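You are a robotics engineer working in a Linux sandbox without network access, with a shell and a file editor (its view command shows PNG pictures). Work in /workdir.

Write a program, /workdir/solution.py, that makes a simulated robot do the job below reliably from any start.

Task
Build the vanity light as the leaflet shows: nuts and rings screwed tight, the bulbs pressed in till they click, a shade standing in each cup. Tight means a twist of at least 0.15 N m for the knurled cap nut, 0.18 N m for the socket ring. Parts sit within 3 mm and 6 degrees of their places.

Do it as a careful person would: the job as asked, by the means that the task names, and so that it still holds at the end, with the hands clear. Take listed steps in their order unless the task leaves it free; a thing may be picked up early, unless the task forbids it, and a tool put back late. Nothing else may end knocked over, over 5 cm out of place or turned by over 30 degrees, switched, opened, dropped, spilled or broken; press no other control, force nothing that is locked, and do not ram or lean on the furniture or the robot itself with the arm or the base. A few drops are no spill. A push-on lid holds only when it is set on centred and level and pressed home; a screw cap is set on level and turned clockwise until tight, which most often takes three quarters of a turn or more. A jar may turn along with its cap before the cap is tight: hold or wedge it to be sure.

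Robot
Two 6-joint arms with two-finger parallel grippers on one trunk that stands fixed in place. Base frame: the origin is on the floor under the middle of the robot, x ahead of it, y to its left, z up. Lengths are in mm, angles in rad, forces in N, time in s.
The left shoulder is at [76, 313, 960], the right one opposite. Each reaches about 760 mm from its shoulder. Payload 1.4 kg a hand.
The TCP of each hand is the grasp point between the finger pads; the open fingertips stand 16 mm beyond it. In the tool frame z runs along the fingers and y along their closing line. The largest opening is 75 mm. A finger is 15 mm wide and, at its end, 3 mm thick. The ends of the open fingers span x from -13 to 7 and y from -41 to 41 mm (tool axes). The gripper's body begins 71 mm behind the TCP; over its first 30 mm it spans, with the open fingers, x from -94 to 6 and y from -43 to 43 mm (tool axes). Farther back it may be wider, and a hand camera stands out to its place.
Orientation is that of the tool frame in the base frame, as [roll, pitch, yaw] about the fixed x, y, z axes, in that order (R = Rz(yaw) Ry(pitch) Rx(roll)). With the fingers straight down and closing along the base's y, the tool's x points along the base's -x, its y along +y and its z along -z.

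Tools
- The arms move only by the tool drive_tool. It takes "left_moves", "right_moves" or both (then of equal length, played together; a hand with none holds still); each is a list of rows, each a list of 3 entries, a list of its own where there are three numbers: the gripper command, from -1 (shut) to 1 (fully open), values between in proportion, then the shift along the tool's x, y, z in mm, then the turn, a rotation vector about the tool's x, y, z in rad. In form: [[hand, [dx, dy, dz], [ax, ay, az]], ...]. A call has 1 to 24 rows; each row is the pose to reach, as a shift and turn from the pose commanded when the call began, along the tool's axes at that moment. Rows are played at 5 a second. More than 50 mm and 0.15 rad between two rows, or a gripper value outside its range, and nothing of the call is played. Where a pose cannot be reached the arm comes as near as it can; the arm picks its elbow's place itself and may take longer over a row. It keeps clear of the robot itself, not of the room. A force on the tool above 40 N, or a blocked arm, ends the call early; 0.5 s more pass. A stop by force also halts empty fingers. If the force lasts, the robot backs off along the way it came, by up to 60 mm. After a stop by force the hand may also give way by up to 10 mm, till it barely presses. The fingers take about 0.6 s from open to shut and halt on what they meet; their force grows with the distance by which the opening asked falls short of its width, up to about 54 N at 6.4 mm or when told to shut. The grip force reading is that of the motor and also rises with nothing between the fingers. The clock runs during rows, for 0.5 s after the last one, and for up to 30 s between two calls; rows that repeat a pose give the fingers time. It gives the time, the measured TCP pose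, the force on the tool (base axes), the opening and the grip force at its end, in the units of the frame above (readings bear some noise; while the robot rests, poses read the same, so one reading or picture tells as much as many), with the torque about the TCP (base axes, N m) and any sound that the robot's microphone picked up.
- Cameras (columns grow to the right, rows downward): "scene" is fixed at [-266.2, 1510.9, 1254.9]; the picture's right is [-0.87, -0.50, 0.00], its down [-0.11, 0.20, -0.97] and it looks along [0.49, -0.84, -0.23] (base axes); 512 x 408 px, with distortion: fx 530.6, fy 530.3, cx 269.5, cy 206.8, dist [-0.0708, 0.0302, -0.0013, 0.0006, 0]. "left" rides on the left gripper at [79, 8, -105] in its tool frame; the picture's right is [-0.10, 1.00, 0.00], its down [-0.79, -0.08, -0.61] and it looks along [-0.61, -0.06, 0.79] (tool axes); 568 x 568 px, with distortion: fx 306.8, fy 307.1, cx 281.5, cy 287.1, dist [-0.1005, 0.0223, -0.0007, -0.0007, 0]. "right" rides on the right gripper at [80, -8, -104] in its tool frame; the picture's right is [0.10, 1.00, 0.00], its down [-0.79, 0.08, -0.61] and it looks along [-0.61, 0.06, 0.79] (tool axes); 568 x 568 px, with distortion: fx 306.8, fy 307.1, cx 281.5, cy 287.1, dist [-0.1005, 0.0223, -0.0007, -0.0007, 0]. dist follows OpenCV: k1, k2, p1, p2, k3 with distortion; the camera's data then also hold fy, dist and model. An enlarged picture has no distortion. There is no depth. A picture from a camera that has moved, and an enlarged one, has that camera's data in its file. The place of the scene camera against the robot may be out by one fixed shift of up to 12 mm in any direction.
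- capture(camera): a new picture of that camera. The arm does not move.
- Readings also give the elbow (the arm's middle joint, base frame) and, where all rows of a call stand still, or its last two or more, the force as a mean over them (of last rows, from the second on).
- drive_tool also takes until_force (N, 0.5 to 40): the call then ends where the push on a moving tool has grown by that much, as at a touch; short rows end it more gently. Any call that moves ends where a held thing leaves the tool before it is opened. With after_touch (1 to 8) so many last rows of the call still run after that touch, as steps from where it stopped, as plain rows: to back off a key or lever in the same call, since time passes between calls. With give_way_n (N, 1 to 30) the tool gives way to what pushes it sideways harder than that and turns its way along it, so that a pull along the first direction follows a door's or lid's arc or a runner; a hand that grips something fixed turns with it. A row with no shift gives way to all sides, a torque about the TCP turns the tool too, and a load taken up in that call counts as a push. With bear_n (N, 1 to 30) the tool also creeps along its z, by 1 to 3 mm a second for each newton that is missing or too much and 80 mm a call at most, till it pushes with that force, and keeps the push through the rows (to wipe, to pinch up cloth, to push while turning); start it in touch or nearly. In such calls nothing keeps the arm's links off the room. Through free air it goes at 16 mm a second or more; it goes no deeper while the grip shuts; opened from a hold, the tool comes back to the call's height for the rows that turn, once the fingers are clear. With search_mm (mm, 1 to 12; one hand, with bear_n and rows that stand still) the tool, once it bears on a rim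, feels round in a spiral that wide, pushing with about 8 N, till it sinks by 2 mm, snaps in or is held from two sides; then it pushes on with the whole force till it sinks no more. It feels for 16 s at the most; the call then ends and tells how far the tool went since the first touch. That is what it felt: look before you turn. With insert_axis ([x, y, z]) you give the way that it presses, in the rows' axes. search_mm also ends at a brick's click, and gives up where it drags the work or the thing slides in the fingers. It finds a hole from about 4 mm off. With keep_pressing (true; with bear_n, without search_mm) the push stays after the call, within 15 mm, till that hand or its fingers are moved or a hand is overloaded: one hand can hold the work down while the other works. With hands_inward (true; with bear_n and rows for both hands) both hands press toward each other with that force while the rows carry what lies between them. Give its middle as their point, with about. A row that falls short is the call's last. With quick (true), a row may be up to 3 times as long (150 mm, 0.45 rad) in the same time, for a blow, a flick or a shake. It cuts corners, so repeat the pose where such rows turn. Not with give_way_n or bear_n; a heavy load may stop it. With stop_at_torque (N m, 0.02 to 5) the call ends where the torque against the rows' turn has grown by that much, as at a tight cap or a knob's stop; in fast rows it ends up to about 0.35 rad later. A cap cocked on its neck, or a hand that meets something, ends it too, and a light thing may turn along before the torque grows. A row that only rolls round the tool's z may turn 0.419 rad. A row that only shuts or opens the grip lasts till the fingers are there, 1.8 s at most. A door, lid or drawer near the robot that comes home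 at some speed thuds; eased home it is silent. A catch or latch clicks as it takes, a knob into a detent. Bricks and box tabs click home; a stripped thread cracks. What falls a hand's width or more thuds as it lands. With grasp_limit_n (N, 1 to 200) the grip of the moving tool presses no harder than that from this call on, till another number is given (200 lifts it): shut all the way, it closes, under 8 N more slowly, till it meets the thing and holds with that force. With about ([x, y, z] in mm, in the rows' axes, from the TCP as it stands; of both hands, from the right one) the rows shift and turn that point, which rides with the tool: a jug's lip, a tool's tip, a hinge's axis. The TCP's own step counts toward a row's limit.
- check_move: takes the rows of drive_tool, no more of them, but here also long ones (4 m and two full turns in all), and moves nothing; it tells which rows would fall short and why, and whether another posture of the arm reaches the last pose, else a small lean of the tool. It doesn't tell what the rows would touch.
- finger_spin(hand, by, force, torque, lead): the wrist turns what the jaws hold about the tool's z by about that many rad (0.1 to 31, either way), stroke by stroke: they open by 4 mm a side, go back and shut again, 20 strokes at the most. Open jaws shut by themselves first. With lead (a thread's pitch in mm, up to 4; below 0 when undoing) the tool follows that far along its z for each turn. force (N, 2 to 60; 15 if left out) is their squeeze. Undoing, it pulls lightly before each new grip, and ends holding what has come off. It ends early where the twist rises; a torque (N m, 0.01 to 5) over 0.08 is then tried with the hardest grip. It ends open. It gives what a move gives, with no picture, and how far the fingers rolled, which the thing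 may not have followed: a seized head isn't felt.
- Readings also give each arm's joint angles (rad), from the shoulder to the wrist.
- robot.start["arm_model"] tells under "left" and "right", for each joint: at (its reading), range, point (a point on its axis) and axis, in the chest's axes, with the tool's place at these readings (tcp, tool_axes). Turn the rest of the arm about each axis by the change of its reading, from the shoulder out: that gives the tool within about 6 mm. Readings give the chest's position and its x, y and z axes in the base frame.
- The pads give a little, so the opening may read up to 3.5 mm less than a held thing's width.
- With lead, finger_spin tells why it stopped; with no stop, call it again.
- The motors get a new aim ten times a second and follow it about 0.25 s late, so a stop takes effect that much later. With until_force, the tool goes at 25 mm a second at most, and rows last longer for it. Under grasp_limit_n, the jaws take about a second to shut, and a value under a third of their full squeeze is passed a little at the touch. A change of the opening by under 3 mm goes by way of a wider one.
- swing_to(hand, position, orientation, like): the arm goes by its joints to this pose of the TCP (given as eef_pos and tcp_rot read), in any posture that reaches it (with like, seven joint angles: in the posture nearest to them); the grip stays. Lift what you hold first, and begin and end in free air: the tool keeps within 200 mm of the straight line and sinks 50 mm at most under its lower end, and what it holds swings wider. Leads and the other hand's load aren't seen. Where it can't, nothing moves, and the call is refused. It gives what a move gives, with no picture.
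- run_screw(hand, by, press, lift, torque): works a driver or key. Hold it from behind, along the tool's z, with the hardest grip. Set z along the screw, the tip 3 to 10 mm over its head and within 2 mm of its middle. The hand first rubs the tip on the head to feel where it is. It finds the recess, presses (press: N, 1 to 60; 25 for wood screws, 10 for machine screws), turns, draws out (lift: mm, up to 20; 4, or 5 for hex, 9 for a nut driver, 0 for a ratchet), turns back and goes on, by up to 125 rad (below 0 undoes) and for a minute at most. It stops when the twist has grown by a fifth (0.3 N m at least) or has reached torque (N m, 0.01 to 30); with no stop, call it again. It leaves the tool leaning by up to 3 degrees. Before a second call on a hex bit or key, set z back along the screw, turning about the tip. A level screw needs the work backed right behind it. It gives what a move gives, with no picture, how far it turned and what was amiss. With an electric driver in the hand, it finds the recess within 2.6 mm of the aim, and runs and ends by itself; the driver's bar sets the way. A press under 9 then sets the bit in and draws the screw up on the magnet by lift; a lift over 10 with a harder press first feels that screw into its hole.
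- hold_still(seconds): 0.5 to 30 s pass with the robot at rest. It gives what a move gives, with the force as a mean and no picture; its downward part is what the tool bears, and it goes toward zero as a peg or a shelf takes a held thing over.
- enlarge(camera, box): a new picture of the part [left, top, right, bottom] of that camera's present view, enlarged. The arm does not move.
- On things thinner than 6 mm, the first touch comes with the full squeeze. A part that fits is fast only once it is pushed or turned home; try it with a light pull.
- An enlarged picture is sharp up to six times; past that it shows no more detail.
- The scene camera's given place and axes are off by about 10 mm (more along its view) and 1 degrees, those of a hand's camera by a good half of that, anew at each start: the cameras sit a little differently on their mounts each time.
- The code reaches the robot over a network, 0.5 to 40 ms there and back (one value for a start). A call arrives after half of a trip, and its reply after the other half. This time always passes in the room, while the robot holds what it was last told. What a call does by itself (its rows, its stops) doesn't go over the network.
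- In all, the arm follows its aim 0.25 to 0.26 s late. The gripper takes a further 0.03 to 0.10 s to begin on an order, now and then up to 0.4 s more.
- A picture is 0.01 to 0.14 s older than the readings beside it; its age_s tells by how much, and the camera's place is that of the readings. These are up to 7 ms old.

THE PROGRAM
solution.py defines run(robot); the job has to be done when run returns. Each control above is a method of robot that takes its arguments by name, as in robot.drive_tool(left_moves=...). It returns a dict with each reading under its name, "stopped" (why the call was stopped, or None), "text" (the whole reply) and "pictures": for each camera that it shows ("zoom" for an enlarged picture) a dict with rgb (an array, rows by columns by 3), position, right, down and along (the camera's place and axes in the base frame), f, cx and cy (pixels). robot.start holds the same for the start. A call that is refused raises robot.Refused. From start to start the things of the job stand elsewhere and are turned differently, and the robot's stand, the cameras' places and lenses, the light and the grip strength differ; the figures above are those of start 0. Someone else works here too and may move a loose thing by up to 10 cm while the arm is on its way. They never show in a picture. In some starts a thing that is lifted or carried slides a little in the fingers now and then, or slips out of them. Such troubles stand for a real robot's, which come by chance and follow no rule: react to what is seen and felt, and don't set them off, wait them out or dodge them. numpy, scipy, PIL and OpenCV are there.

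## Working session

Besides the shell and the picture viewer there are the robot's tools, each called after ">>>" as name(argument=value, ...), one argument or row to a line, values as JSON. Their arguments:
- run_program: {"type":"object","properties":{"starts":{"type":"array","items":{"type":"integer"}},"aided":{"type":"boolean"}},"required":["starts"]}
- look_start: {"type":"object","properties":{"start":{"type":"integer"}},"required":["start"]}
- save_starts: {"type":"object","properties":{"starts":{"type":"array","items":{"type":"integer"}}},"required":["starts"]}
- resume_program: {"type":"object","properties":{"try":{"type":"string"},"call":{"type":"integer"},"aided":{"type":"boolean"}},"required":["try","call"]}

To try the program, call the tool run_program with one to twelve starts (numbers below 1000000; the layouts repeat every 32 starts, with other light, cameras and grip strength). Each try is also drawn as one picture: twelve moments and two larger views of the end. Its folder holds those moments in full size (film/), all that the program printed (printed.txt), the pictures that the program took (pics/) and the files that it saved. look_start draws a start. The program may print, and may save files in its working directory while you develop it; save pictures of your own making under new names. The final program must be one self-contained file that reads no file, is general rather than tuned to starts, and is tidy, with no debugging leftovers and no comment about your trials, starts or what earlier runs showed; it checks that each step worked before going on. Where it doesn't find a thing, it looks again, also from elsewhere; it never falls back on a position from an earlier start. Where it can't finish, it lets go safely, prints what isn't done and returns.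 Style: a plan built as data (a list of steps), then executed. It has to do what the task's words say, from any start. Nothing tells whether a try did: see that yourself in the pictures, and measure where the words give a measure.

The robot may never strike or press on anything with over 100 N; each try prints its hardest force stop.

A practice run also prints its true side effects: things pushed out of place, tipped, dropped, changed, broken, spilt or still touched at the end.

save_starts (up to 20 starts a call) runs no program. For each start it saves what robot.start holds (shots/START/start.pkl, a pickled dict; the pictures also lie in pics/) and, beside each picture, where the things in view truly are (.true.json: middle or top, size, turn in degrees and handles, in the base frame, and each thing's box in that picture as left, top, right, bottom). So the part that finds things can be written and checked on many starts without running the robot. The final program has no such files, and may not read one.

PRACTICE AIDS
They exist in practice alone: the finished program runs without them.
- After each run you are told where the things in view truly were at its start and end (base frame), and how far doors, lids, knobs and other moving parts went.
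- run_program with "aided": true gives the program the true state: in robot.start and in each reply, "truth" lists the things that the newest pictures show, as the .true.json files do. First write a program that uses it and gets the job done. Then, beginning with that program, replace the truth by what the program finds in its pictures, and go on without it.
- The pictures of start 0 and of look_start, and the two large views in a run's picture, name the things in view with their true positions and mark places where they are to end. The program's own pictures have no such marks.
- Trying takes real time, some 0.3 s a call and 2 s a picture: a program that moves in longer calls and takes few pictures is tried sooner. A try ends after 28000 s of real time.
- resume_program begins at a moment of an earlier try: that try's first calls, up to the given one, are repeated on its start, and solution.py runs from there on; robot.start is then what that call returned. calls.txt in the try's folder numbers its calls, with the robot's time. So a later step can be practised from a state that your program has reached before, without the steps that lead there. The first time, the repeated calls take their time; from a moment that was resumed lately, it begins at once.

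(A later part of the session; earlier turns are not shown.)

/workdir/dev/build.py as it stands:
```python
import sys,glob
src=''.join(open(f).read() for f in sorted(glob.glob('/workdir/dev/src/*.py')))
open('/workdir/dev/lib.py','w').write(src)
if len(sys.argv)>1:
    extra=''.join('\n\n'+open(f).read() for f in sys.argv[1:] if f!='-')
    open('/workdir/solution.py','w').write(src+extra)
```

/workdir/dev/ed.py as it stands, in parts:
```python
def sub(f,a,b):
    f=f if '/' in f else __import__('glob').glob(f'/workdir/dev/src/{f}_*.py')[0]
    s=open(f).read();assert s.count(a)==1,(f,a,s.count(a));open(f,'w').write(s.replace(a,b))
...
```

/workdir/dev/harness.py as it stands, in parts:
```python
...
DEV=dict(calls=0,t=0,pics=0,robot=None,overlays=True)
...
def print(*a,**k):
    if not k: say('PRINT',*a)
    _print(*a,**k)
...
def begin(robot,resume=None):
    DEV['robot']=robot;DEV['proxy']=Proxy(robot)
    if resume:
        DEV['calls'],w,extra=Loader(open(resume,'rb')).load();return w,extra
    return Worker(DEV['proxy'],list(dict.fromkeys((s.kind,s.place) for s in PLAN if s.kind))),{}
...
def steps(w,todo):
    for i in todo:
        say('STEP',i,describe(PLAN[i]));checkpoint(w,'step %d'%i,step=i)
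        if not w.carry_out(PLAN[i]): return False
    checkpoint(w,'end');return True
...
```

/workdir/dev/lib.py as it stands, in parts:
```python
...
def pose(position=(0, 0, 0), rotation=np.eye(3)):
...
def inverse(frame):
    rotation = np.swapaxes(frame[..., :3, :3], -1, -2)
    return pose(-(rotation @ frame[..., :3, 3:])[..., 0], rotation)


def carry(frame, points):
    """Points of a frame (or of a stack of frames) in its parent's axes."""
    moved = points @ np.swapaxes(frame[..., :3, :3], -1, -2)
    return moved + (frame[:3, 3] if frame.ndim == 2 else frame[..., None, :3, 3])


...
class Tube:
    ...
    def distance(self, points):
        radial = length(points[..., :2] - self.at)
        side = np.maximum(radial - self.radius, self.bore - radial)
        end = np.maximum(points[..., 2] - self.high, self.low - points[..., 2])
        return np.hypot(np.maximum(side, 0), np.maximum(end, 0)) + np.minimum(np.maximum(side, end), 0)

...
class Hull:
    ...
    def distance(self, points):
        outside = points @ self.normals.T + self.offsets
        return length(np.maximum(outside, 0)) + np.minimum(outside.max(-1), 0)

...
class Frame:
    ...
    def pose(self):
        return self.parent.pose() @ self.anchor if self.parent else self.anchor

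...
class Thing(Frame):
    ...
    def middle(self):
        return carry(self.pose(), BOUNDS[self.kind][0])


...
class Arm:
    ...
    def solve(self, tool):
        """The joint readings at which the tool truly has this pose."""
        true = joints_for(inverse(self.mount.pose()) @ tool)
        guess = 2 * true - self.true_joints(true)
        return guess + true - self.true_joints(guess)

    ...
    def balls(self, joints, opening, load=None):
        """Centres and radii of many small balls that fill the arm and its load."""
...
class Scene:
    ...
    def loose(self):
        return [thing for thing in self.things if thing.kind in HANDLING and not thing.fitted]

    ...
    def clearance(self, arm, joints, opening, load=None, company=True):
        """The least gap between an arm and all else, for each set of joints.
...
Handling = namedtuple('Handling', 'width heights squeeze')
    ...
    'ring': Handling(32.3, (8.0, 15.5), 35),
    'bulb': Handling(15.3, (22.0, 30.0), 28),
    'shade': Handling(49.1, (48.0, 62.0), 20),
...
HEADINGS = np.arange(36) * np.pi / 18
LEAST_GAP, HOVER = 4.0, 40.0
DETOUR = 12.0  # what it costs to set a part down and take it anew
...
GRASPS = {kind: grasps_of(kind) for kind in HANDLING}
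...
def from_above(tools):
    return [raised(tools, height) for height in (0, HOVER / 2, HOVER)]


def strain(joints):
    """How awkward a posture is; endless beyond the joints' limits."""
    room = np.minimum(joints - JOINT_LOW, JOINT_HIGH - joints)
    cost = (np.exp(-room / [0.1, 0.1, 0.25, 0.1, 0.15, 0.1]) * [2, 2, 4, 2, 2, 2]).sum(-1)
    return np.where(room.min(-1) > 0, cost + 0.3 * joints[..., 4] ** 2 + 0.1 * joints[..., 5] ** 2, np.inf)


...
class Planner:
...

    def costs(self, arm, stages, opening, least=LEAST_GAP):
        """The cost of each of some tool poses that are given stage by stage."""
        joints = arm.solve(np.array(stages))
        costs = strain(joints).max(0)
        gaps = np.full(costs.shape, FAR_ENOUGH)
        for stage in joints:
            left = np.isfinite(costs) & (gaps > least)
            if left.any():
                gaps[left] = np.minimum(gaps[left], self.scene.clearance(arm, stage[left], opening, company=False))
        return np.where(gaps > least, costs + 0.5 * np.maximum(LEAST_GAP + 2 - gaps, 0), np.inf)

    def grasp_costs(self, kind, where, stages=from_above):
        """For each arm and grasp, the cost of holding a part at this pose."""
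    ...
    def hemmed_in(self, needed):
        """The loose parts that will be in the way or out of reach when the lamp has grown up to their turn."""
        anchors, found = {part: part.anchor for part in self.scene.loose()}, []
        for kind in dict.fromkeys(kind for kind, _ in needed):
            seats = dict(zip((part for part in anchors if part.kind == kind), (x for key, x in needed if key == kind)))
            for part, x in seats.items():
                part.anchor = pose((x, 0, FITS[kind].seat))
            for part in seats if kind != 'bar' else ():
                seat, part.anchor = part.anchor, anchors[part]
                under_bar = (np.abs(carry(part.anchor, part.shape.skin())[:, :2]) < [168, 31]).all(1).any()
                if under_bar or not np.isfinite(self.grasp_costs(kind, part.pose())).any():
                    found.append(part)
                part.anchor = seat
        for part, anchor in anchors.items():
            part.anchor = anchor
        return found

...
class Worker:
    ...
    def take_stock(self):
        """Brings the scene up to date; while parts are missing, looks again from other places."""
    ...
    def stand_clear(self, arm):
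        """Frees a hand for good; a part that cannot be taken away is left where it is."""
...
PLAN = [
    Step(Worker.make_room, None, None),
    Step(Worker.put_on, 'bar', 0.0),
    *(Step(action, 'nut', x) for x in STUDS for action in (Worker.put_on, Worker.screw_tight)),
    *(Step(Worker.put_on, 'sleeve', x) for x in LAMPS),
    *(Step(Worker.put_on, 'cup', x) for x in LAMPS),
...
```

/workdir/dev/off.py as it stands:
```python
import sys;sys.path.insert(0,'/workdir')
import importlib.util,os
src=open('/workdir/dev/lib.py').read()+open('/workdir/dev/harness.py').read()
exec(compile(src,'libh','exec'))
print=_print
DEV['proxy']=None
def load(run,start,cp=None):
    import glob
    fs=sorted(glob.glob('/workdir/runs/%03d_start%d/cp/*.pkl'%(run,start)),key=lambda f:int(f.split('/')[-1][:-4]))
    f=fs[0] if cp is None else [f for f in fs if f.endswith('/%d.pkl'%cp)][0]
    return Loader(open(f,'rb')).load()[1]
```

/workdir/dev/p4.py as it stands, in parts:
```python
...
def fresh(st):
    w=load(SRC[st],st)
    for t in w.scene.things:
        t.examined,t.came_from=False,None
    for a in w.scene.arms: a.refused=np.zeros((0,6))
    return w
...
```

```bash
cd /workdir/dev; cat src/i_skills.py src/j_plan.py
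```

```text
# --------------------------------------------------------------------------
# The worker: looking round, fetching parts and fitting them
# --------------------------------------------------------------------------

# Places to look at, ahead of and beside the base's middle, with the heading, slant and distance of the look.
LOOKS = np.array([(-60, 0, -0.5, 0.7, 450), (-40, 30, -1.3, 0.5, 380), (-50, 60, 0.1, 0.45, 330),
                  (-20, -20, -0.8, 0.85, 300), (-170, 40, 0.45, 0.25, 330), (-150, 230, 0, 0.25, 340),
                  (70, 260, 0, 0.65, 370), (-70, 260, -1.3, 0.5, 360), (-10, 200, -0.7, 0.45, 330)])
LOOK_SPREAD = np.array([40, 40, 0.35, 0.12, 30])
# The fixtures: where to expect each from the base's middle, its turn, and how far off that may be.
FIXTURES = [('table', (-280, 0, 0), 0, on_table(8, 0.01)),
            ('left leaflet', (55, 195, 0), 0, np.array([12, 12, 0.1, 0.002, 0.04, 0.005])),
            ('right leaflet', (55, -195, 0), 0, np.array([12, 12, 0.1, 0.002, 0.04, 0.005])),
            ('rack', (-90, 0, 0), -np.pi / 2, on_table(10, 0.03))]
GRIP_PLAY = np.array([1.0, 0.1, 1.0, 0.005, 0.03, 0.005])  # how a part can move between the pads
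TIGHT_TWIST = 0.32  # N m, about twice what the leaflet asks for
SCREWING_SQUEEZE = {'nut': 4.0, 'ring': 3.0}  # mm; the pads slip before a thread can strip
BACK_SWING, MOST_TURNS = 10.0, 15
# Tries at a mouth: how many times as short of it to begin, how far aside, with which turn and with which push.
TRIES = [(1, 0, 0, 3.2), (1.3, 0, 0.06, 4), (1.2, 1, -0.06, 4), (1.2, -1, 0.12, 4.8), (1.5, 0, -0.12, 4.8), (1, 0, 0, 5.5)]


class Worker:
    def __init__(self, robot, needed):
        """`needed` lists the kind and the place of each part of the lamp."""
        self.scene = Scene(robot)
        self.planner = Planner(self.scene)
        self.scene.base = self.scene.add('base', pose((560, -40, TABLE_HEIGHT), about(UP, -np.pi / 2)), on_table(55, 0.03))
        self.needed, self.mounted, self.fixtures = needed, {}, []

    def beside_base(self, place, yaw=0.0):
        return self.scene.base.pose() @ pose(rotation=about(UP, np.pi / 2)) @ pose(place, about(UP, yaw))

    def offset(self, part, place):
        """Where a part is from a pose on the base."""
        return (inverse(self.scene.base.pose() @ place) @ part.pose())[:3, 3]

    def report(self, *what):
        pass

    # Getting about

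    def park(self, arm):
        parked = arm.solve(pose((300, 450 * arm.sign, 1020), tool_axes(0, 0.2)))
        if np.abs(arm.joints - parked).max() > 0.1:
            path = self.planner.way(arm, parked)
            if path is None:
                raise Trouble(f'the {arm.side} arm has no clear way out')
            arm.go(path)

    def travel(self, arm, joints):
        self.park(arm.partner)
        path = self.planner.way(arm, joints)
        if path is None:
            raise Trouble(f'the {arm.side} arm has no clear way')
        arm.go(path)

    # Looking

    def look_at(self, arm, ahead, aside, heading, slant, distance):
        """A picture of a place near the base, which also calibrates the arm; None if that fails."""
        target = self.beside_base((ahead, aside * arm.sign, 0))[:3, 3]
        joints = self.planner.viewpoint(arm, target, heading * arm.sign, slant, distance, TABLE_HEIGHT + 160)
        if joints is None or self.planner.way(arm, joints) is None:
            return None
        arm.grip = FULL_OPENING
        self.travel(arm, joints)
        view = arm.picture()
        self.scene.see_fingers(view)
        tries, enough = (2, GOOD_FIT) if arm.calibrated else (30, SURE_FIT)
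        arm.calibrated |= self.scene.observe(view, [self.scene.base], 10000, tries, enough).get(self.scene.base, 0) > enough
        return view if arm.calibrated else None

    def find_base(self, looks):
        for arm in self.scene.arms:
            self.park(arm.partner)
            if any(self.look_at(arm, *look) for look in looks):
                self.fixtures = [self.scene.add(kind, self.beside_base(place, yaw), on_table(1), self.scene.base)
                                 for kind, place, yaw, _ in FIXTURES]
                self.scene.table = self.fixtures[0]
                return
        raise Trouble('the base is not in sight')

    def take_stock(self):
        """Brings the scene up to date; while parts are missing, looks again from other places."""
        for stray in (0, 1, 1.5):
            looks = LOOKS + stray * LOOK_SPREAD * self.scene.random.normal(size=LOOKS.shape)
            if not self.fixtures:
                self.find_base(looks)
            survey = Survey(self.scene)
            for arm in self.scene.arms:
                self.park(arm.partner)
                for view in filter(None, (self.look_at(arm, *look) for look in looks)):
                    survey.keep(view)
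            if not self.find_parts(survey):
                return

    def find_parts(self, survey):
        """Keeps the loose parts that the survey confirms and seeks the others; returns the kinds not found."""
        for part in self.scene.loose():
            if not survey.refit(part, part.pose(), resting_spread(part.kind, part.pose(), 2), 0.8 * sure_find(part.kind)):
                self.scene.things.remove(part)
        known = Counter(thing.kind for thing in self.scene.things)
        missing = list((Counter(kind for kind, _ in self.needed) - known).elements())
        self.fit_fixtures(survey)
        if 'bar' in missing:
            survey.accept(survey.find_bar(self.beside_base((-220, 0, 0), -np.pi / 2)), missing)
        survey.find_parts(missing)
        self.fit_fixtures(survey)
        self.report('missing', missing)
        return missing

    def fit_fixtures(self, survey):
        for thing, (_, place, yaw, spread) in zip(self.fixtures, FIXTURES):
            survey.refit(thing, self.beside_base(place, yaw), spread, 0.3)

    def check_around(self, arm, point):
        """Makes sure that the loose parts near a point still stand where they stood."""
        fits = self.scene.observe(arm.picture(), [self.scene.base] + self.scene.loose(), tries=3)
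        for part, quality in fits.items():
            if part is not self.scene.base and quality < GOOD_FIT and length(part.middle() - point) < 200:
                self.measure(arm, part, [part], resting_spread(part.kind, part.pose(), 1.5), 0.25)

    def measure(self, arm, part, things, spread, enough=GOOD_FIT, axes=None):
        """Fits a part and some other things in a close view, more widely if the first try fails."""
        view = arm.picture() if part.kind == 'bar' else arm.close_up(part.middle(), max(100, 2.6 * part.radius))
        for widening, tries in ((1, 1), (3, 8)):
            part.loosen(widening * np.asarray(spread), axes)
            if self.scene.observe(view, things, tries=tries).get(part, 0) > enough:
                return view
            things = [part]
        raise Trouble(f'the {part.kind} is not where it should be')

    def inspect(self, arm, play):
        """Measures the carried part against the base."""
        view = self.measure(arm, arm.held, [self.scene.base, arm.held], play * GRIP_PLAY, 0.3, arm.pose() @ pose(PINCH))
        if arm.held.kind == 'bulb' and play > 1:
            self.scene.find_spin(view, arm.held)

    # Taking and leaving

    def settle(self, arm, tool):
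        """Takes the pinch the last few millimetres down, without touching what is below."""
        wanted = tool @ pose(PINCH)
        for _ in range(3):
            lowered = arm.trimmed(pose(PINCH), wanted, [9, 9, 0.1, 9, 9, 9], SHOULDER)
            miss = difference(wanted, arm.pose(lowered) @ pose(PINCH))[:3]
            if abs(miss @ tool[:3, 1]) < 2 and abs(miss @ np.cross(tool[:3, 1], UP)) < 1.5:
                break
            arm.steady(arm.trimmed(pose(PINCH), wanted, [0.3, 0.3, 0.1, 0.01, 0.01, 0.02], SHOULDER + SMOOTH_JOINTS))
        arm.sink((arm.pose() @ pose(PINCH) - wanted)[2, 3])

    def pick(self, arm, part, grasp):
        """Takes a part; returns False instead if a closer look shows it turned otherwise than the grasp assumes."""
        handling, assumed = HANDLING[part.kind], part.pose()
        hover = arm.solve(raised(assumed @ grasp, HOVER))
        arm.grip = opening_for(part.kind)
        if np.abs(arm.joints - hover).max() > 0.1:
            self.travel(arm, self.planner.drawn_back(arm, hover, TABLE_HEIGHT + 150, 0)[0])
            self.check_around(arm, part.middle())
        self.travel(arm, hover)
        view = self.measure(arm, part, [part], resting_spread(part.kind, part.pose(), 1))
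        if part.kind == 'bulb' and not part.examined:
            self.scene.find_spin(view, part)
            part.examined = True
            if length(difference(part.pose(), assumed)[3:]) > 0.15:
                return False
        arm.glide(arm.before_sinking(part.pose() @ grasp, 6))
        self.measure(arm, part, [part], resting_spread(part.kind, part.pose(), 0.5), 0.3)
        self.settle(arm, part.pose() @ grasp)
        self.report('grasp', difference(part.pose() @ grasp @ pose(PINCH), arm.pose() @ pose(PINCH)))
        arm.set_grip(0, handling.squeeze)
        if abs(arm.opening - handling.width + 1) > 4:
            raise Trouble(f'the fingers missed the {part.kind}')
        part.came_from = part.pose()
        self.take_over(arm, part)
        arm.glide(raised(arm.pose(), HOVER), 14)
        return True

    @staticmethod
    def take_over(arm, part):
        """Notes that a part now rides on the hand, centred between the pads."""
        pinch = arm.pose() @ pose(PINCH)
        gripped = carry(inverse(part.pose()), pinch[:3, 3]) * ([1, 0, 1] if part.kind == 'bar' else UP)
        off_centre = carry(inverse(pinch) @ part.pose(), gripped)[1]
        part.put(shifted(part.pose(), -off_centre * pinch[:3, 1]), [1, 0.3, 1, 0.02, 0.04, 0.03], arm, pinch)
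        arm.held = part

    def let_go(self, arm, where, rise):
        """Opens the hand from a part that comes to rest at this pose, and draws it up."""
        part, arm.held = arm.held, None
        part.put(where, on_table(1, 0.02), self.scene.base)
        part.examined = False
        arm.release(opening_for(part.kind))
        arm.glide(raised(arm.pose(), rise), 14)

    def set_down(self, arm, placing=None):
        """Leaves the carried part on a free spot, if possible on one from which it can go to its place."""
        part = arm.held
        options = [(20 * DETOUR, part.came_from)]
        placing = 0 * GRASPS[part.kind][0][..., 0, 0] if placing is None else placing
        for spot, _, onward in self.planner.stopovers(part, part.came_from, placing):
            cost, spin = self.planner.best_spin(arm, spot)
            options.append((cost + onward, spot @ spin))
        spot = min(options, key=lambda option: option[0])[1]
        self.travel(arm, arm.solve(shifted(spot, 25 * UP) @ inverse(part.anchor)))
        self.scene.observe(arm.picture(), [self.scene.base] + [other for other in self.scene.loose() if other is not part])
        self.inspect(arm, 2)
        arm.glide(arm.before_sinking(spot @ inverse(part.anchor), 6))
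        self.settle(arm, shifted(spot, -UP) @ inverse(part.anchor))
        self.let_go(arm, shifted(spot, (part.pose() - spot)[:3, 3] * [1, 1, 0]), HOVER)

    def make_room(self, *_):
        """Moves to a free spot each part that the growing lamp would hem in."""
        for part in self.planner.hemmed_in([key for key in self.needed if key not in self.mounted]):
            placing = self.planner.grasp_costs(part.kind, *self.planner.placement(part.kind, dict(self.needed)[part.kind]))
            for _ in range(2):
                cost, arm, grasp = self.planner.detour(part, placing)
                self.report('detour', cost, part)
                if np.isfinite(cost) and self.pick(arm, part, grasp):
                    self.inspect(arm, 2)
                    self.set_down(arm, placing)
                    break

    def fetch(self, kind, x):
        """Takes a part in such a way that it can go to its place; returns the arm and the part's turn there."""
        places = [x] + [other for key, other in self.needed if key == kind and other != x and (kind, other) not in self.mounted]
        for _ in range(6):
            part, (cost, arm, grasp) = self.planner.choose(kind, places)
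            self.report('choice', arm.side, cost, np.degrees(np.arctan2(-grasp[2, 0], -grasp[2, 2])), grasp[:3, 3])
            if not self.pick(arm, part, grasp):
                continue
            self.inspect(arm, 2)
            cost, spin = self.planner.best_spin(arm, *self.planner.placement(kind, x))
            if cost < DETOUR:
                return arm, spin
            self.set_down(arm, self.planner.grasp_costs(kind, *self.planner.placement(kind, x)))
        raise Trouble(f'no grasp suits the {kind}')

    # Fitting

    def over(self, arm, place, height):
        """The tool pose that holds the carried part this high over a pose on the base."""
        return shifted(self.scene.base.pose() @ place, height * UP) @ inverse(arm.held.anchor)

    def aimed(self, arm, place):
        """Joints near the present ones that put the carried part at a pose on the base."""
        turns = {'bar': [0.004, 0.02, 0.001], 'bulb': [0.02, 0.02, 0.01]}.get(arm.held.kind, [0.02, 0.02, 0.05])
        return arm.trimmed(arm.held.anchor, self.scene.base.pose() @ place, [0.1] * 3 + turns, SHOULDER + SMOOTH_JOINTS)

    def upright(self, arm, place):
        """Joints that hold the carried part upright at the level of a pose on the base, over where it now is."""
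        return arm.solve(self.over(arm, place @ pose(self.offset(arm.held, place) * [1, 1, 0]), 0))

    def enter(self, arm, mouth):
        """Slants the carried part so that its low edge drops in, drags it till it catches, and rights it."""
        part, fit = arm.held, FITS[arm.held.kind]
        facing = (inverse(self.scene.base.pose()) @ arm.pose() @ arm.camera.anchor)[:3, 2] * [1, 1, 0]
        facing = unit({'bar': LEFT, 'bulb': np.sign(facing)}.get(part.kind, facing))
        way = facing * np.sign(fit.short)
        for short, aside, yaw, push in TRIES:
            start = mouth[:3, 3] - short * fit.short * facing + aside * np.cross(facing, UP)
            axes = about(np.cross(facing, UP), fit.slant) @ about(UP, yaw * (part.kind == 'bulb')) @ mouth[:3, :3]
            arm.glide(arm.before_sinking(self.over(arm, pose(start, axes), 0), 8), 8)
            self.inspect(arm, 0.7)
            arm.drag(self.aimed(arm, pose(start - UP, axes)), self.scene.base.pose()[:3, :3] @ way, short * abs(fit.short) + fit.beyond, push)
            self.report('dragged', short, difference(part.pose(), self.scene.base.pose() @ mouth), arm.reply[arm.side + '_contact_force'])
            if length(self.offset(part, mouth)[:2]) < 8:
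                turned = shifted(mouth, -5 * UP) @ pose(rotation=about(UP, yaw * (part.kind == 'bulb')))
                arm.wriggle(self.upright(arm, turned), push / 2)
                self.report('righted', difference(part.pose(), self.scene.base.pose() @ mouth))
                self.inspect(arm, 0.7)
                self.report('entered', difference(part.pose(), self.scene.base.pose() @ mouth), arm.camera.pose()[:3, 2])
                offset = self.offset(part, mouth)
                if offset[2] < -2.7 and length(offset[:2]) < 7:
                    return
            arm.glide(shifted(arm.pose(), (9 - min(self.offset(part, mouth)[2], 0)) * UP), 6)
        raise Trouble(f'the {part.kind} did not go on')

    def lower(self, arm, place):
        """Works the carried part down as far as the fingers can follow."""
        heights = np.arange(0, 19, 2.0)
        joints = arm.solve(np.array([self.over(arm, place, height) for height in heights]))
        gaps = np.minimum(*(self.scene.clearance(arm, joints, opening) for opening in (arm.opening, opening_for(arm.held.kind))))
        lowest = heights[np.argmax(np.minimum.accumulate(gaps[::-1])[::-1] > 2)]
        before = np.inf
        for _ in range(12):
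            height = self.offset(arm.held, place)[2]
            self.report('lowered', lowest, self.offset(arm.held, place))
            if height < lowest + 3.5:
                return
            if height > before - 4:
                arm.glide(self.over(arm, place, height + 6), 6)
            arm.wriggle(arm.solve(self.over(arm, place, max(height - 15, lowest - 1))))
            before = height
        raise Trouble(f'the {arm.held.kind} is stuck on its way down')

    def press_home(self, arm, place):
        """Pushes the carried part in, ever harder and leaning it either way, till it clicks."""
        forward = unit(np.cross((inverse(self.scene.base.pose()) @ arm.pose())[:3, 1], UP))
        for force, shift in ((4, 0), (6, 0), (7, 2.5), (7, -2.5), (8, 5), (8, -5)):
            if arm.clicked:
                return
            arm.wriggle(arm.solve(self.over(arm, shifted(place, shift * forward), 0)), force)
            self.report('home', force, self.offset(arm.held, place), arm.reply[arm.side + '_contact_force'])
        if not arm.clicked:
            raise Trouble(f'the {arm.held.kind} did not click')

    def check_seat(self, arm, part, place):
        self.measure(arm, part, [self.scene.base, part], [0.5, 0.5, 1.5, 0.01, 0.01, 0.005], 0.3)
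        offset = self.offset(part, place)
        self.report('seat', offset, part)
        if length(offset[:2]) > 3 or abs(offset[2]) > 2.5:
            raise Trouble(f'the {part.kind} does not sit in its place')

    def put_on(self, kind, x):
        fit = FITS[kind]
        arm, spin = self.fetch(kind, x)
        part = arm.held
        clear, mouth, rest = (pose((x, 0, height)) @ spin for height in fit[:3])
        self.travel(arm, arm.solve(self.over(arm, clear, 18)))
        if kind != 'bar':
            self.scene.observe(arm.picture(), [self.scene.base])
        self.inspect(arm, 2)
        if fit.clear > fit.mouth:
            arm.glide(self.over(arm, mouth, 22))
        arm.clicked = False
        self.enter(arm, mouth)
        if kind == 'bulb':
            self.press_home(arm, rest)
        else:
            self.lower(arm, rest)
        self.let_go(arm, self.scene.base.pose() @ rest, fit.clear + 12 - fit.rest)
        self.check_seat(arm, part, rest)
        part.fitted, self.mounted[kind, x] = True, part

    def screw_tight(self, kind, x):
        part, width = self.mounted[kind, x], HANDLING[kind].width
        arm, tools = self.planner.stroke(kind, x)
        arm.grip = width + 10
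        self.travel(arm, arm.solve(raised(self.scene.base.pose() @ tools[0], HOVER)))
        self.measure(arm, part, [self.scene.base, part], [0.2, 0.2, 3, 0, 0, 0], 0.3)
        self.report('start', self.offset(part, pose((x, 0, 0))), part)
        tools = self.scene.base.pose() @ tools
        arm.glide(raised(tools[0], BACK_SWING))
        arm.follow(spaced(arm.solve(raised(tools, BACK_SWING)), 44))
        idle, lift, stroke = arm.twist(), 0.0, STROKE_STEP * (len(tools) - 1)
        self.report('stroke', arm.side, stroke, idle, arm.pose()[2, :3])
        for turned in np.arange(0, MOST_TURNS * 2 * np.pi, stroke):
            lift = np.clip(lift + 0.7 * self.swing_back(arm, tools, lift, width), -6, 6)
            twist = arm.turn_shut(arm.solve(tools), width - SCREWING_SQUEEZE[kind]) - idle
            self.report('turned', turned + stroke, twist, arm.opening, arm.reply[arm.side + '_finger_force'], lift, ((arm.pose() - tools[-1]) @ pose(PINCH))[:3, 3])
            if twist > 0.13:
                self.swing_back(arm, tools, lift, width)
                if self.tighten(arm, arm.solve(tools), idle):
                    break
        else:
            raise Trouble(f'the {kind} turns without getting tight')
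        arm.release(width + 10)
        self.swing_back(arm, tools, BACK_SWING, width)
        arm.glide(raised(arm.pose(), HOVER - BACK_SWING), 14)
        part.put(self.scene.base.pose() @ pose((x, 0, FITS[kind].seat)), [0.3, 0.3, 1, 0, 0, 0], self.scene.base)
        self.check_seat(arm, part, pose((x, 0, FITS[kind].seat)))

    def swing_back(self, arm, tools, lift, width):
        """Takes the open hand in an arc back to the start of a stroke; returns how much too low it ends."""
        arc = arm.solve(raised(tools, BACK_SWING))
        way_back = spaced([arm.joints, *arc[:np.argmin(length(arc - arm.joints)) + 1][::-1]], 46)
        descent = np.linspace(arc[0], arm.solve(raised(tools[0], lift)), 4)
        arm.release(width + 10, [*way_back, *descent[1:], descent[-1]])
        self.report('back', ((arm.pose() - tools[0]) @ pose(PINCH))[:3, 3])
        return ((tools[0] - arm.pose()) @ pose(PINCH))[2, 3]

    def tighten(self, arm, path, idle):
        """One stroke in small steps with the hardest grip; says if the twist got high enough."""
        try:
            arm.set_grip(0, 200)
            for joints in spaced(path, 10):
                arm.follow([joints])
                self.report('tighten', arm.twist() - idle)
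                if arm.twist() - idle > TIGHT_TWIST:
                    return True
        except Slip:
            pass
        return False

    # Getting out of trouble

    def withdraw(self, arm):
        """Frees a hand: what it still holds is set down on the table, and the arm is parked."""
        part = arm.held
        if part and arm.opening < HANDLING[part.kind].width - 5:
            arm.held = None
            part.put(part.pose(), on_table(1), self.scene.base)
        if not arm.held:
            arm.set_grip(arm.opening + 14)
        height = TABLE_HEIGHT + 150 + (part.radius if arm.held else 0)
        if arm.pose()[2, 3] < height:
            arm.go([self.planner.drawn_back(arm, arm.joints, z, 0)[0] for z in np.linspace(arm.pose()[2, 3], height, 6)], 14)
        if arm.held:
            self.set_down(arm)
        self.park(arm)

    def stand_clear(self, arm):
        """Frees a hand for good; a part that cannot be taken away is left where it is."""
        for _ in range(3):
            try:
                return self.withdraw(arm)
            except Trouble as trouble:
                print(f'stand clear: {trouble}')
        arm.release(FULL_OPENING)

    def carry_out(self, step):
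        """Does one step; after trouble it frees the hands, looks round and tries again."""
        for attempt in range(ATTEMPTS):
            try:
                if attempt:
                    for arm in sorted(self.scene.arms, key=lambda arm: abs(arm.pose()[1, 3])):
                        self.withdraw(arm)
                if attempt or not self.fixtures:
                    self.take_stock()
                step.action(self, step.kind, step.place)
                return True
            except Trouble as trouble:
                print(f'{describe(step)}: {trouble}')
        return False


# --------------------------------------------------------------------------
# The job, in the leaflet's order. A place is measured along the base from its middle.
# --------------------------------------------------------------------------

Step = namedtuple('Step', 'action kind place')

LAMPS = (0.0, -110.0, 110.0)
ATTEMPTS = 5
PLAN = [
    Step(Worker.make_room, None, None),
    Step(Worker.put_on, 'bar', 0.0),
    *(Step(action, 'nut', x) for x in STUDS for action in (Worker.put_on, Worker.screw_tight)),
    *(Step(Worker.put_on, 'sleeve', x) for x in LAMPS),
    *(Step(Worker.put_on, 'cup', x) for x in LAMPS),
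    *(Step(action, 'ring', x) for x in LAMPS for action in (Worker.put_on, Worker.screw_tight)),
    *(Step(Worker.put_on, 'bulb', x) for x in LAMPS),
    *(Step(Worker.put_on, 'shade', x) for x in LAMPS),
]


def describe(step):
    return step.action.__name__.replace('_', ' ') + (f' the {step.kind} at {step.place:+.0f} mm' if step.kind else '')


def run(robot):
    worker = Worker(robot, list(dict.fromkeys((step.kind, step.place) for step in PLAN if step.kind)))
    steps = list(PLAN)
    while steps and worker.carry_out(steps[0]):
        steps.pop(0)
    for arm in worker.scene.arms:
        worker.stand_clear(arm)
    print('Not done: ' + '; '.join(map(describe, steps)) if steps else 'The lamp is built.')
```

```bash
cd /workdir/dev; cat > p5.py <<'E'
exec(open('/workdir/dev/p4.py').read().split("if __name__")[0])
w=fresh(3);p=w.planner;s=w.scene
b=s.base.pose()[:3,3]
print(b)
for t in s.things: print(t.kind,(t.middle()-b).round(0), t.pose()[2,2].round(2))
part=[t for t in s.loose() if t.kind=='bulb' and t.middle()[0]>b[0]][0]
tools=part.pose()@GRASPS['bulb'][0]
level=(np.abs(tools[...,2,1])<0.2)&(tools[...,2,2]<-0.3)
T=tools[level]
for arm in s.arms:
    J=arm.solve(np.array(from_above(T)));c=strain(J).max(0);ok=np.isfinite(c)
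    print(arm.side,ok.sum())
    if ok.any():
        for op in (31,24):
            g=np.array([s.clearance(arm,j[ok],op,company=False) for j in J]);i=np.argsort(-g.min(0))[:4]
            for k in i:
                t=T[ok][k];print(op,g[:,k].round(1),c[ok][k].round(1),'z',t[:3,2].round(2),'p',(t[:3,3]-b).round())
                cen,rad=arm.balls(J[0][ok][k],op)
                print('   ',[(th.kind,(th.shape.distance(carry(inverse(th.pose()),cen))-rad).min().round(1),(th.shape.distance(carry(inverse(th.pose()),cen))-rad).argmin()) for th in s.things if (th.shape.distance(carry(inverse(th.pose()),cen))-rad).min()<6])
E
python3 p5.py
```

```text
[ 585.71   20.    740.  ]
base [  0.   0.  46.] 1.0
bar [-222.   -5.    4.] 1.0
shade [  -4. -278.   43.] 1.0
shade [-222. -226.   42.] 1.0
shade [-118. -275.   42.] 1.0
cup [  96.  279.    8.] 1.0
cup [-84. 172.   8.] 1.0
cup [-190.  293.    7.] 1.0
ring [-145.   12.   13.] 1.0
sleeve [-35. 247.  10.] 1.0
ring [-147.  -82.   13.] 1.0
sleeve [-148.  101.   10.] 1.0
sleeve [-87.  97.  10.] 1.0
ring [ -44. -197.   13.] 1.0
nut [  80. -312.   10.] 1.0
nut [-60. -40.  10.] 1.0
bulb [-161. -207.   27.] 1.0
bulb [-112.  253.   27.] 1.0
bulb [ 42. -97.  27.] 1.0
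table [-34.   1.  -0.] 1.0
left leaflet [ 127.  162.   99.] 1.0
right leaflet [ 121. -172.   99.] 1.0
rack [-90.   0.   6.] 1.0
left 96
31 [  1.    6.7  10.8] 1.8 z [ 0.41 -0.67 -0.62] p [ 36. -87.  49.]
    [('base', np.float64(-0.0), np.int64(191))]
31 [-1.5  2.5  5. ] 1.1 z [ 0.52 -0.59 -0.62] p [ 37. -91.  46.]
    [('base', np.float64(-2.5), np.int64(88))]
31 [-2.   5.   8.1] 2.4 z [ 0.41 -0.67 -0.62] p [ 38. -91.  46.]
    [('base', np.float64(-3.0), np.int64(191))]
31 [-2.   0.7  4.9] 0.9 z [ 0.52 -0.59 -0.62] p [ 35. -89.  41.]
    [('base', np.float64(-3.0), np.int64(105))]
24 [  1.5   5.9  10. ] 0.9 z [ 0.52 -0.59 -0.62] p [ 35. -89.  49.]
    [('base', np.float64(0.5), np.int64(88)), ('bulb', np.float64(4.5), np.int64(17))]
24 [  1.    7.2  11.7] 1.8 z [ 0.41 -0.67 -0.62] p [ 36. -87.  49.]
    [('base', np.float64(-0.0), np.int64(191)), ('bulb', np.float64(4.5), np.int64(17))]
24 [-0.1  3.5  7.7] 0.9 z [ 0.52 -0.59 -0.62] p [ 35. -89.  41.]
    [('base', np.float64(-1.1), np.int64(105)), ('bulb', np.float64(4.5), np.int64(17))]
24 [-1.3  3.5  8. ] 1.1 z [ 0.52 -0.59 -0.62] p [ 37. -91.  46.]
    [('base', np.float64(-2.3), np.int64(105)), ('bulb', np.float64(4.3), np.int64(17))]
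right 233
31 [ 2.5  2.5  4.2] 0.0 z [ 0.81  0.32 -0.5 ] p [  31. -101.   47.]
    [('base', np.float64(1.5), np.int64(101))]
31 [ 1.9  2.5  2.5] 0.0 z [ 0.81  0.32 -0.5 ] p [  31. -101.   39.]
    [('base', np.float64(1.0), np.int64(39)), ('table', np.float64(-1.1), np.int64(194))]
31 [ 1.9  1.9  3.7] 0.1 z [ 0.73  0.29 -0.62] p [  32. -101.   41.]
    [('base', np.float64(0.9), np.int64(119))]
31 [ 1.9  1.9  9.2] 0.1 z [ 0.73  0.29 -0.62] p [  32. -101.   49.]
    [('base', np.float64(0.9), np.int64(119))]
24 [ 1.2  3.5  8.8] 5.2 z [ 0.1   0.67 -0.73] p [  40. -105.   49.]
    [('base', np.float64(0.2), np.int64(91)), ('bulb', np.float64(4.2), np.int64(16))]
24 [ 0.5  0.5  0.5] 2.0 z [ 0.13  0.86 -0.5 ] p [  41. -104.   44.]
    [('base', np.float64(-0.4), np.int64(114)), ('shade', np.float64(0.5), np.int64(194)), ('bulb', np.float64(4.3), np.int64(23)), ('table', np.float64(4.2), np.int64(194))]
24 [-0.9  1.2  5.8] 4.9 z [ 0.1   0.67 -0.73] p [  40. -105.   41.]
    [('base', np.float64(-1.9), np.int64(42)), ('shade', np.float64(2.3), np.int64(187)), ('bulb', np.float64(4.2), np.int64(41))]
24 [-0.9 -0.9  3.4] 0.0 z [ 0.81  0.32 -0.5 ] p [  31. -101.   47.]
    [('base', np.float64(-1.9), np.int64(101)), ('bulb', np.float64(4.3), np.int64(17))]
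```

>>> look_start(
  start=3,
)

```text
t: 0.0
left_eef_pos: [300.0, 144.9, 994.9]
left_tcp_rot: [-3.141, 0.002, 3.13]
left_contact_force: [-0.3, 0.2, 0.1]
left_wrist_torque: [0.03, -0.01, -0.03]
left_grip_width: 75.0
left_finger_force: 0.1
left_joint angles: [0.501, 0.197, 0.0, 1.55, 1.395, 1.571, 0.489]
left_elbow: [122.1, 266.0, 1219.8]
right_eef_pos: [282.4, -430.9, 992.1]
right_tcp_rot: [3.14, -0.009, 3.129]
right_contact_force: [0.7, -0.4, -0.3]
right_wrist_torque: [-0.01, -0.01, -0.02]
right_grip_width: 74.9
right_finger_force: 0.0
right_joint angles: [-0.457, 0.103, 0.0, 1.672, 1.375, 1.574, -0.445]
right_elbow: [103.0, -321.8, 1224.0]
chest position: [-0.0, -0.2, 960.0]
chest axes: [[1.0, 0.0, 0.0], [0.0, 1.0, 0.0], [0.0, 0.0, 1.0]]
pictures: runs/026_start3/pics/000_scene.png, runs/026_start3/pics/000_right.png, runs/026_start3/pics/000_left.png
```

View /workdir/runs/026_start3/pics/000_left.png

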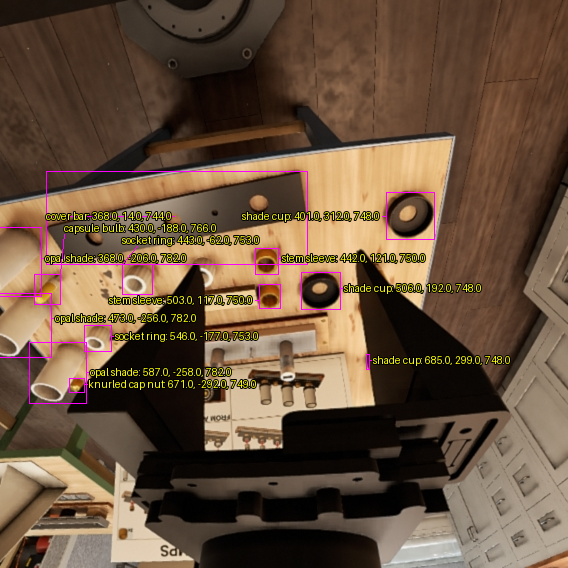

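```bash
cd /workdir/dev; cat ed.py; cat > _e.py <<'E'
from ed import *
sub('h','LEAST_GAP, HOVER = 4.0, 40.0','LEAST_GAP, HOVER = 1.5, 40.0')
sub('h','''    def costs(self, arm, stages, opening, least=LEAST_GAP):
        """The cost of each of some tool poses that are given stage by stage."""''','''    def costs(self, arm, stages, opening, ample=4.0):
        """The cost of each of some tool poses that are given stage by stage; a gap that is not ample is dear."""''')
sub('h','left = np.isfinite(costs) & (gaps > least)','left = np.isfinite(costs) & (gaps > LEAST_GAP)')
sub('h','        return np.where(gaps > least, costs + 0.5 * np.maximum(LEAST_GAP + 2 - gaps, 0), np.inf)','        return np.where(gaps > LEAST_GAP, costs + 0.5 * np.maximum(6 - gaps, 0) + 6 * np.maximum(ample - gaps, 0), np.inf)')
sub('h','if under_bar or not np.isfinite(self.grasp_costs(kind, part.pose())).any():','if under_bar or self.grasp_costs(kind, part.pose()).min() > DETOUR:')
sub('h',"'bulb': Handling(15.3, (22.0, 30.0), 28)","'bulb': Handling(15.3, (22.0, 29.0, 35.0), 28)")
E
python3 _e.py; python3 build.py; python3 p4.py 3 15 & python3 p4.py 0 14 8 7; wait
```

```text
def sub(f,a,b):
    f=f if '/' in f else __import__('glob').glob(f'/workdir/dev/src/{f}_*.py')[0]
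    s=open(f).read();assert s.count(a)==1,(f,a,s.count(a));open(f,'w').write(s.replace(a,b))
def between(f,a,b,new):
    f=f if '/' in f else __import__('glob').glob(f'/workdir/dev/src/{f}_*.py')[0]
    s=open(f).read();assert s.count(a)==1,(f,a,s.count(a));i=s.index(a);j=s.index(b,i+len(a)) if b else len(s);open(f,'w').write(s[:i]+new+s[j:])
0 584 4s ba:l13 nu:l0 sl1.0 nu:r1 sr1.0 sl:r1 sl:l0 sl:r0 cu:l1 cu:l1 cu:l2 ri:l1 sl1.7 ri:l1 sl2.0 ri:r1 sr2.0 bu:l1 bu:l0 bu:r1 sh:l1 sh:l0 sh:r1 20s
14 640 3s ba:l17 nu:l1 sl0.9 nu:r1 sr0.7 sl:r2 sl:l1 sl:r1 cu:l3 cu:l1 cu:r1 ri:r1 sr1.5 ri:l1 sl1.8 ri:r1 sr1.5 bu:r1 bu:l1 bu:r1 sh:r2 sh:l1 sh:r1 16s
3 585 HEM bulb [ 97.  42.   0.] 17 -> [426.  -4. 740.] z1.0 1 0; 47s ba:r13 nu:l1 sl1.0 nu:r1 sr1.0 sl:l0 sl:l1 sl:r0 cu:l1 cu:l1 cu:l1 ri:l1 sl1.7 ri:l1 sl2.0 ri:r1 sr2.0 bu:l1 bu:l1 bu:r0 sh:l1 sh:l0 sh:r0 64s
8 527 3s ba:r3 nu:l0 sl1.7 nu:r1 sr2.0 sl:r0 sl:l0 sl:r0 cu:l0 cu:l1 cu:r0 ri:r1 sr2.0 ri:l1 sl2.0 ri:r1 sr2.0 bu:r1 bu:l23 bu:r0 sh:r0 sh:l1 sh:r0 62s
7 583 4s ba:r7 nu:r0 sr1.0 nu:r1 sr2.0 sl:r0 sl:l0 sl:r0 cu:l2 cu:l0 cu:r1 ri:r1 sr2.0 ri:l1 sl2.0 ri:r0 sr2.0 bu:r1 bu:r1 bu:r0 sh:r1 sh:l1 sh:r1 20s
15 530 HEM bulb [ 67. -74.   1.] 20 -> [ 356. -230.  748.] z-0.0 7 7; 67s ba:l3 nu:l1 sl2.0 nu:r0 sr1.8 sl:r0 sl:l0 sl:r0 cu:l0 cu:l0 cu:r0 ri:l1 sl2.0 ri:l0 sl2.0 ri:r1 sr2.0 bu:r7 bu:l0 bu:r1 sh:r1 sh:r1 sh:r0 88s
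```

```bash
cd /workdir/dev; cat > xfull.py <<'E'
ATTEMPTS=4
@guarded
def run(robot):
    w,_=begin(robot)
    w.take_stock()
    ok=steps(w,range(len(PLAN)))
    for arm in w.scene.arms: w.stand_clear(arm)
    print('END',ok,DEV['t'],'cpu %.0f'%time.process_time())
E
python3 build.py harness.py xfull.py; cat lg; df -h /workdir | tail -1; du -sh /workdir/runs
```

```text
#!/bin/bash
# usage: lg run start from to [grep -v pattern]
awk -v a=${3:-0} -v b=${4:-99999} '($1+0>=a && $1+0<=b && $1 ~ /^[0-9]+$/) || /Error|Trouble/' /workdir/runs/$(printf %03d $1)_start$2/log.txt | grep -v "None [a-z]* joints allow a turn[^|]*$" | grep -Ev "${5:-XXXX}" | sed 's/\[ */[/g; s/  */ /g; s/\. / /g; s/\.\]/]/g; s/, / /g' | cut -c1-${W:-260}
/dev/vda        252G  3.0G   79G   4% /
1.5G	/workdir/runs
```

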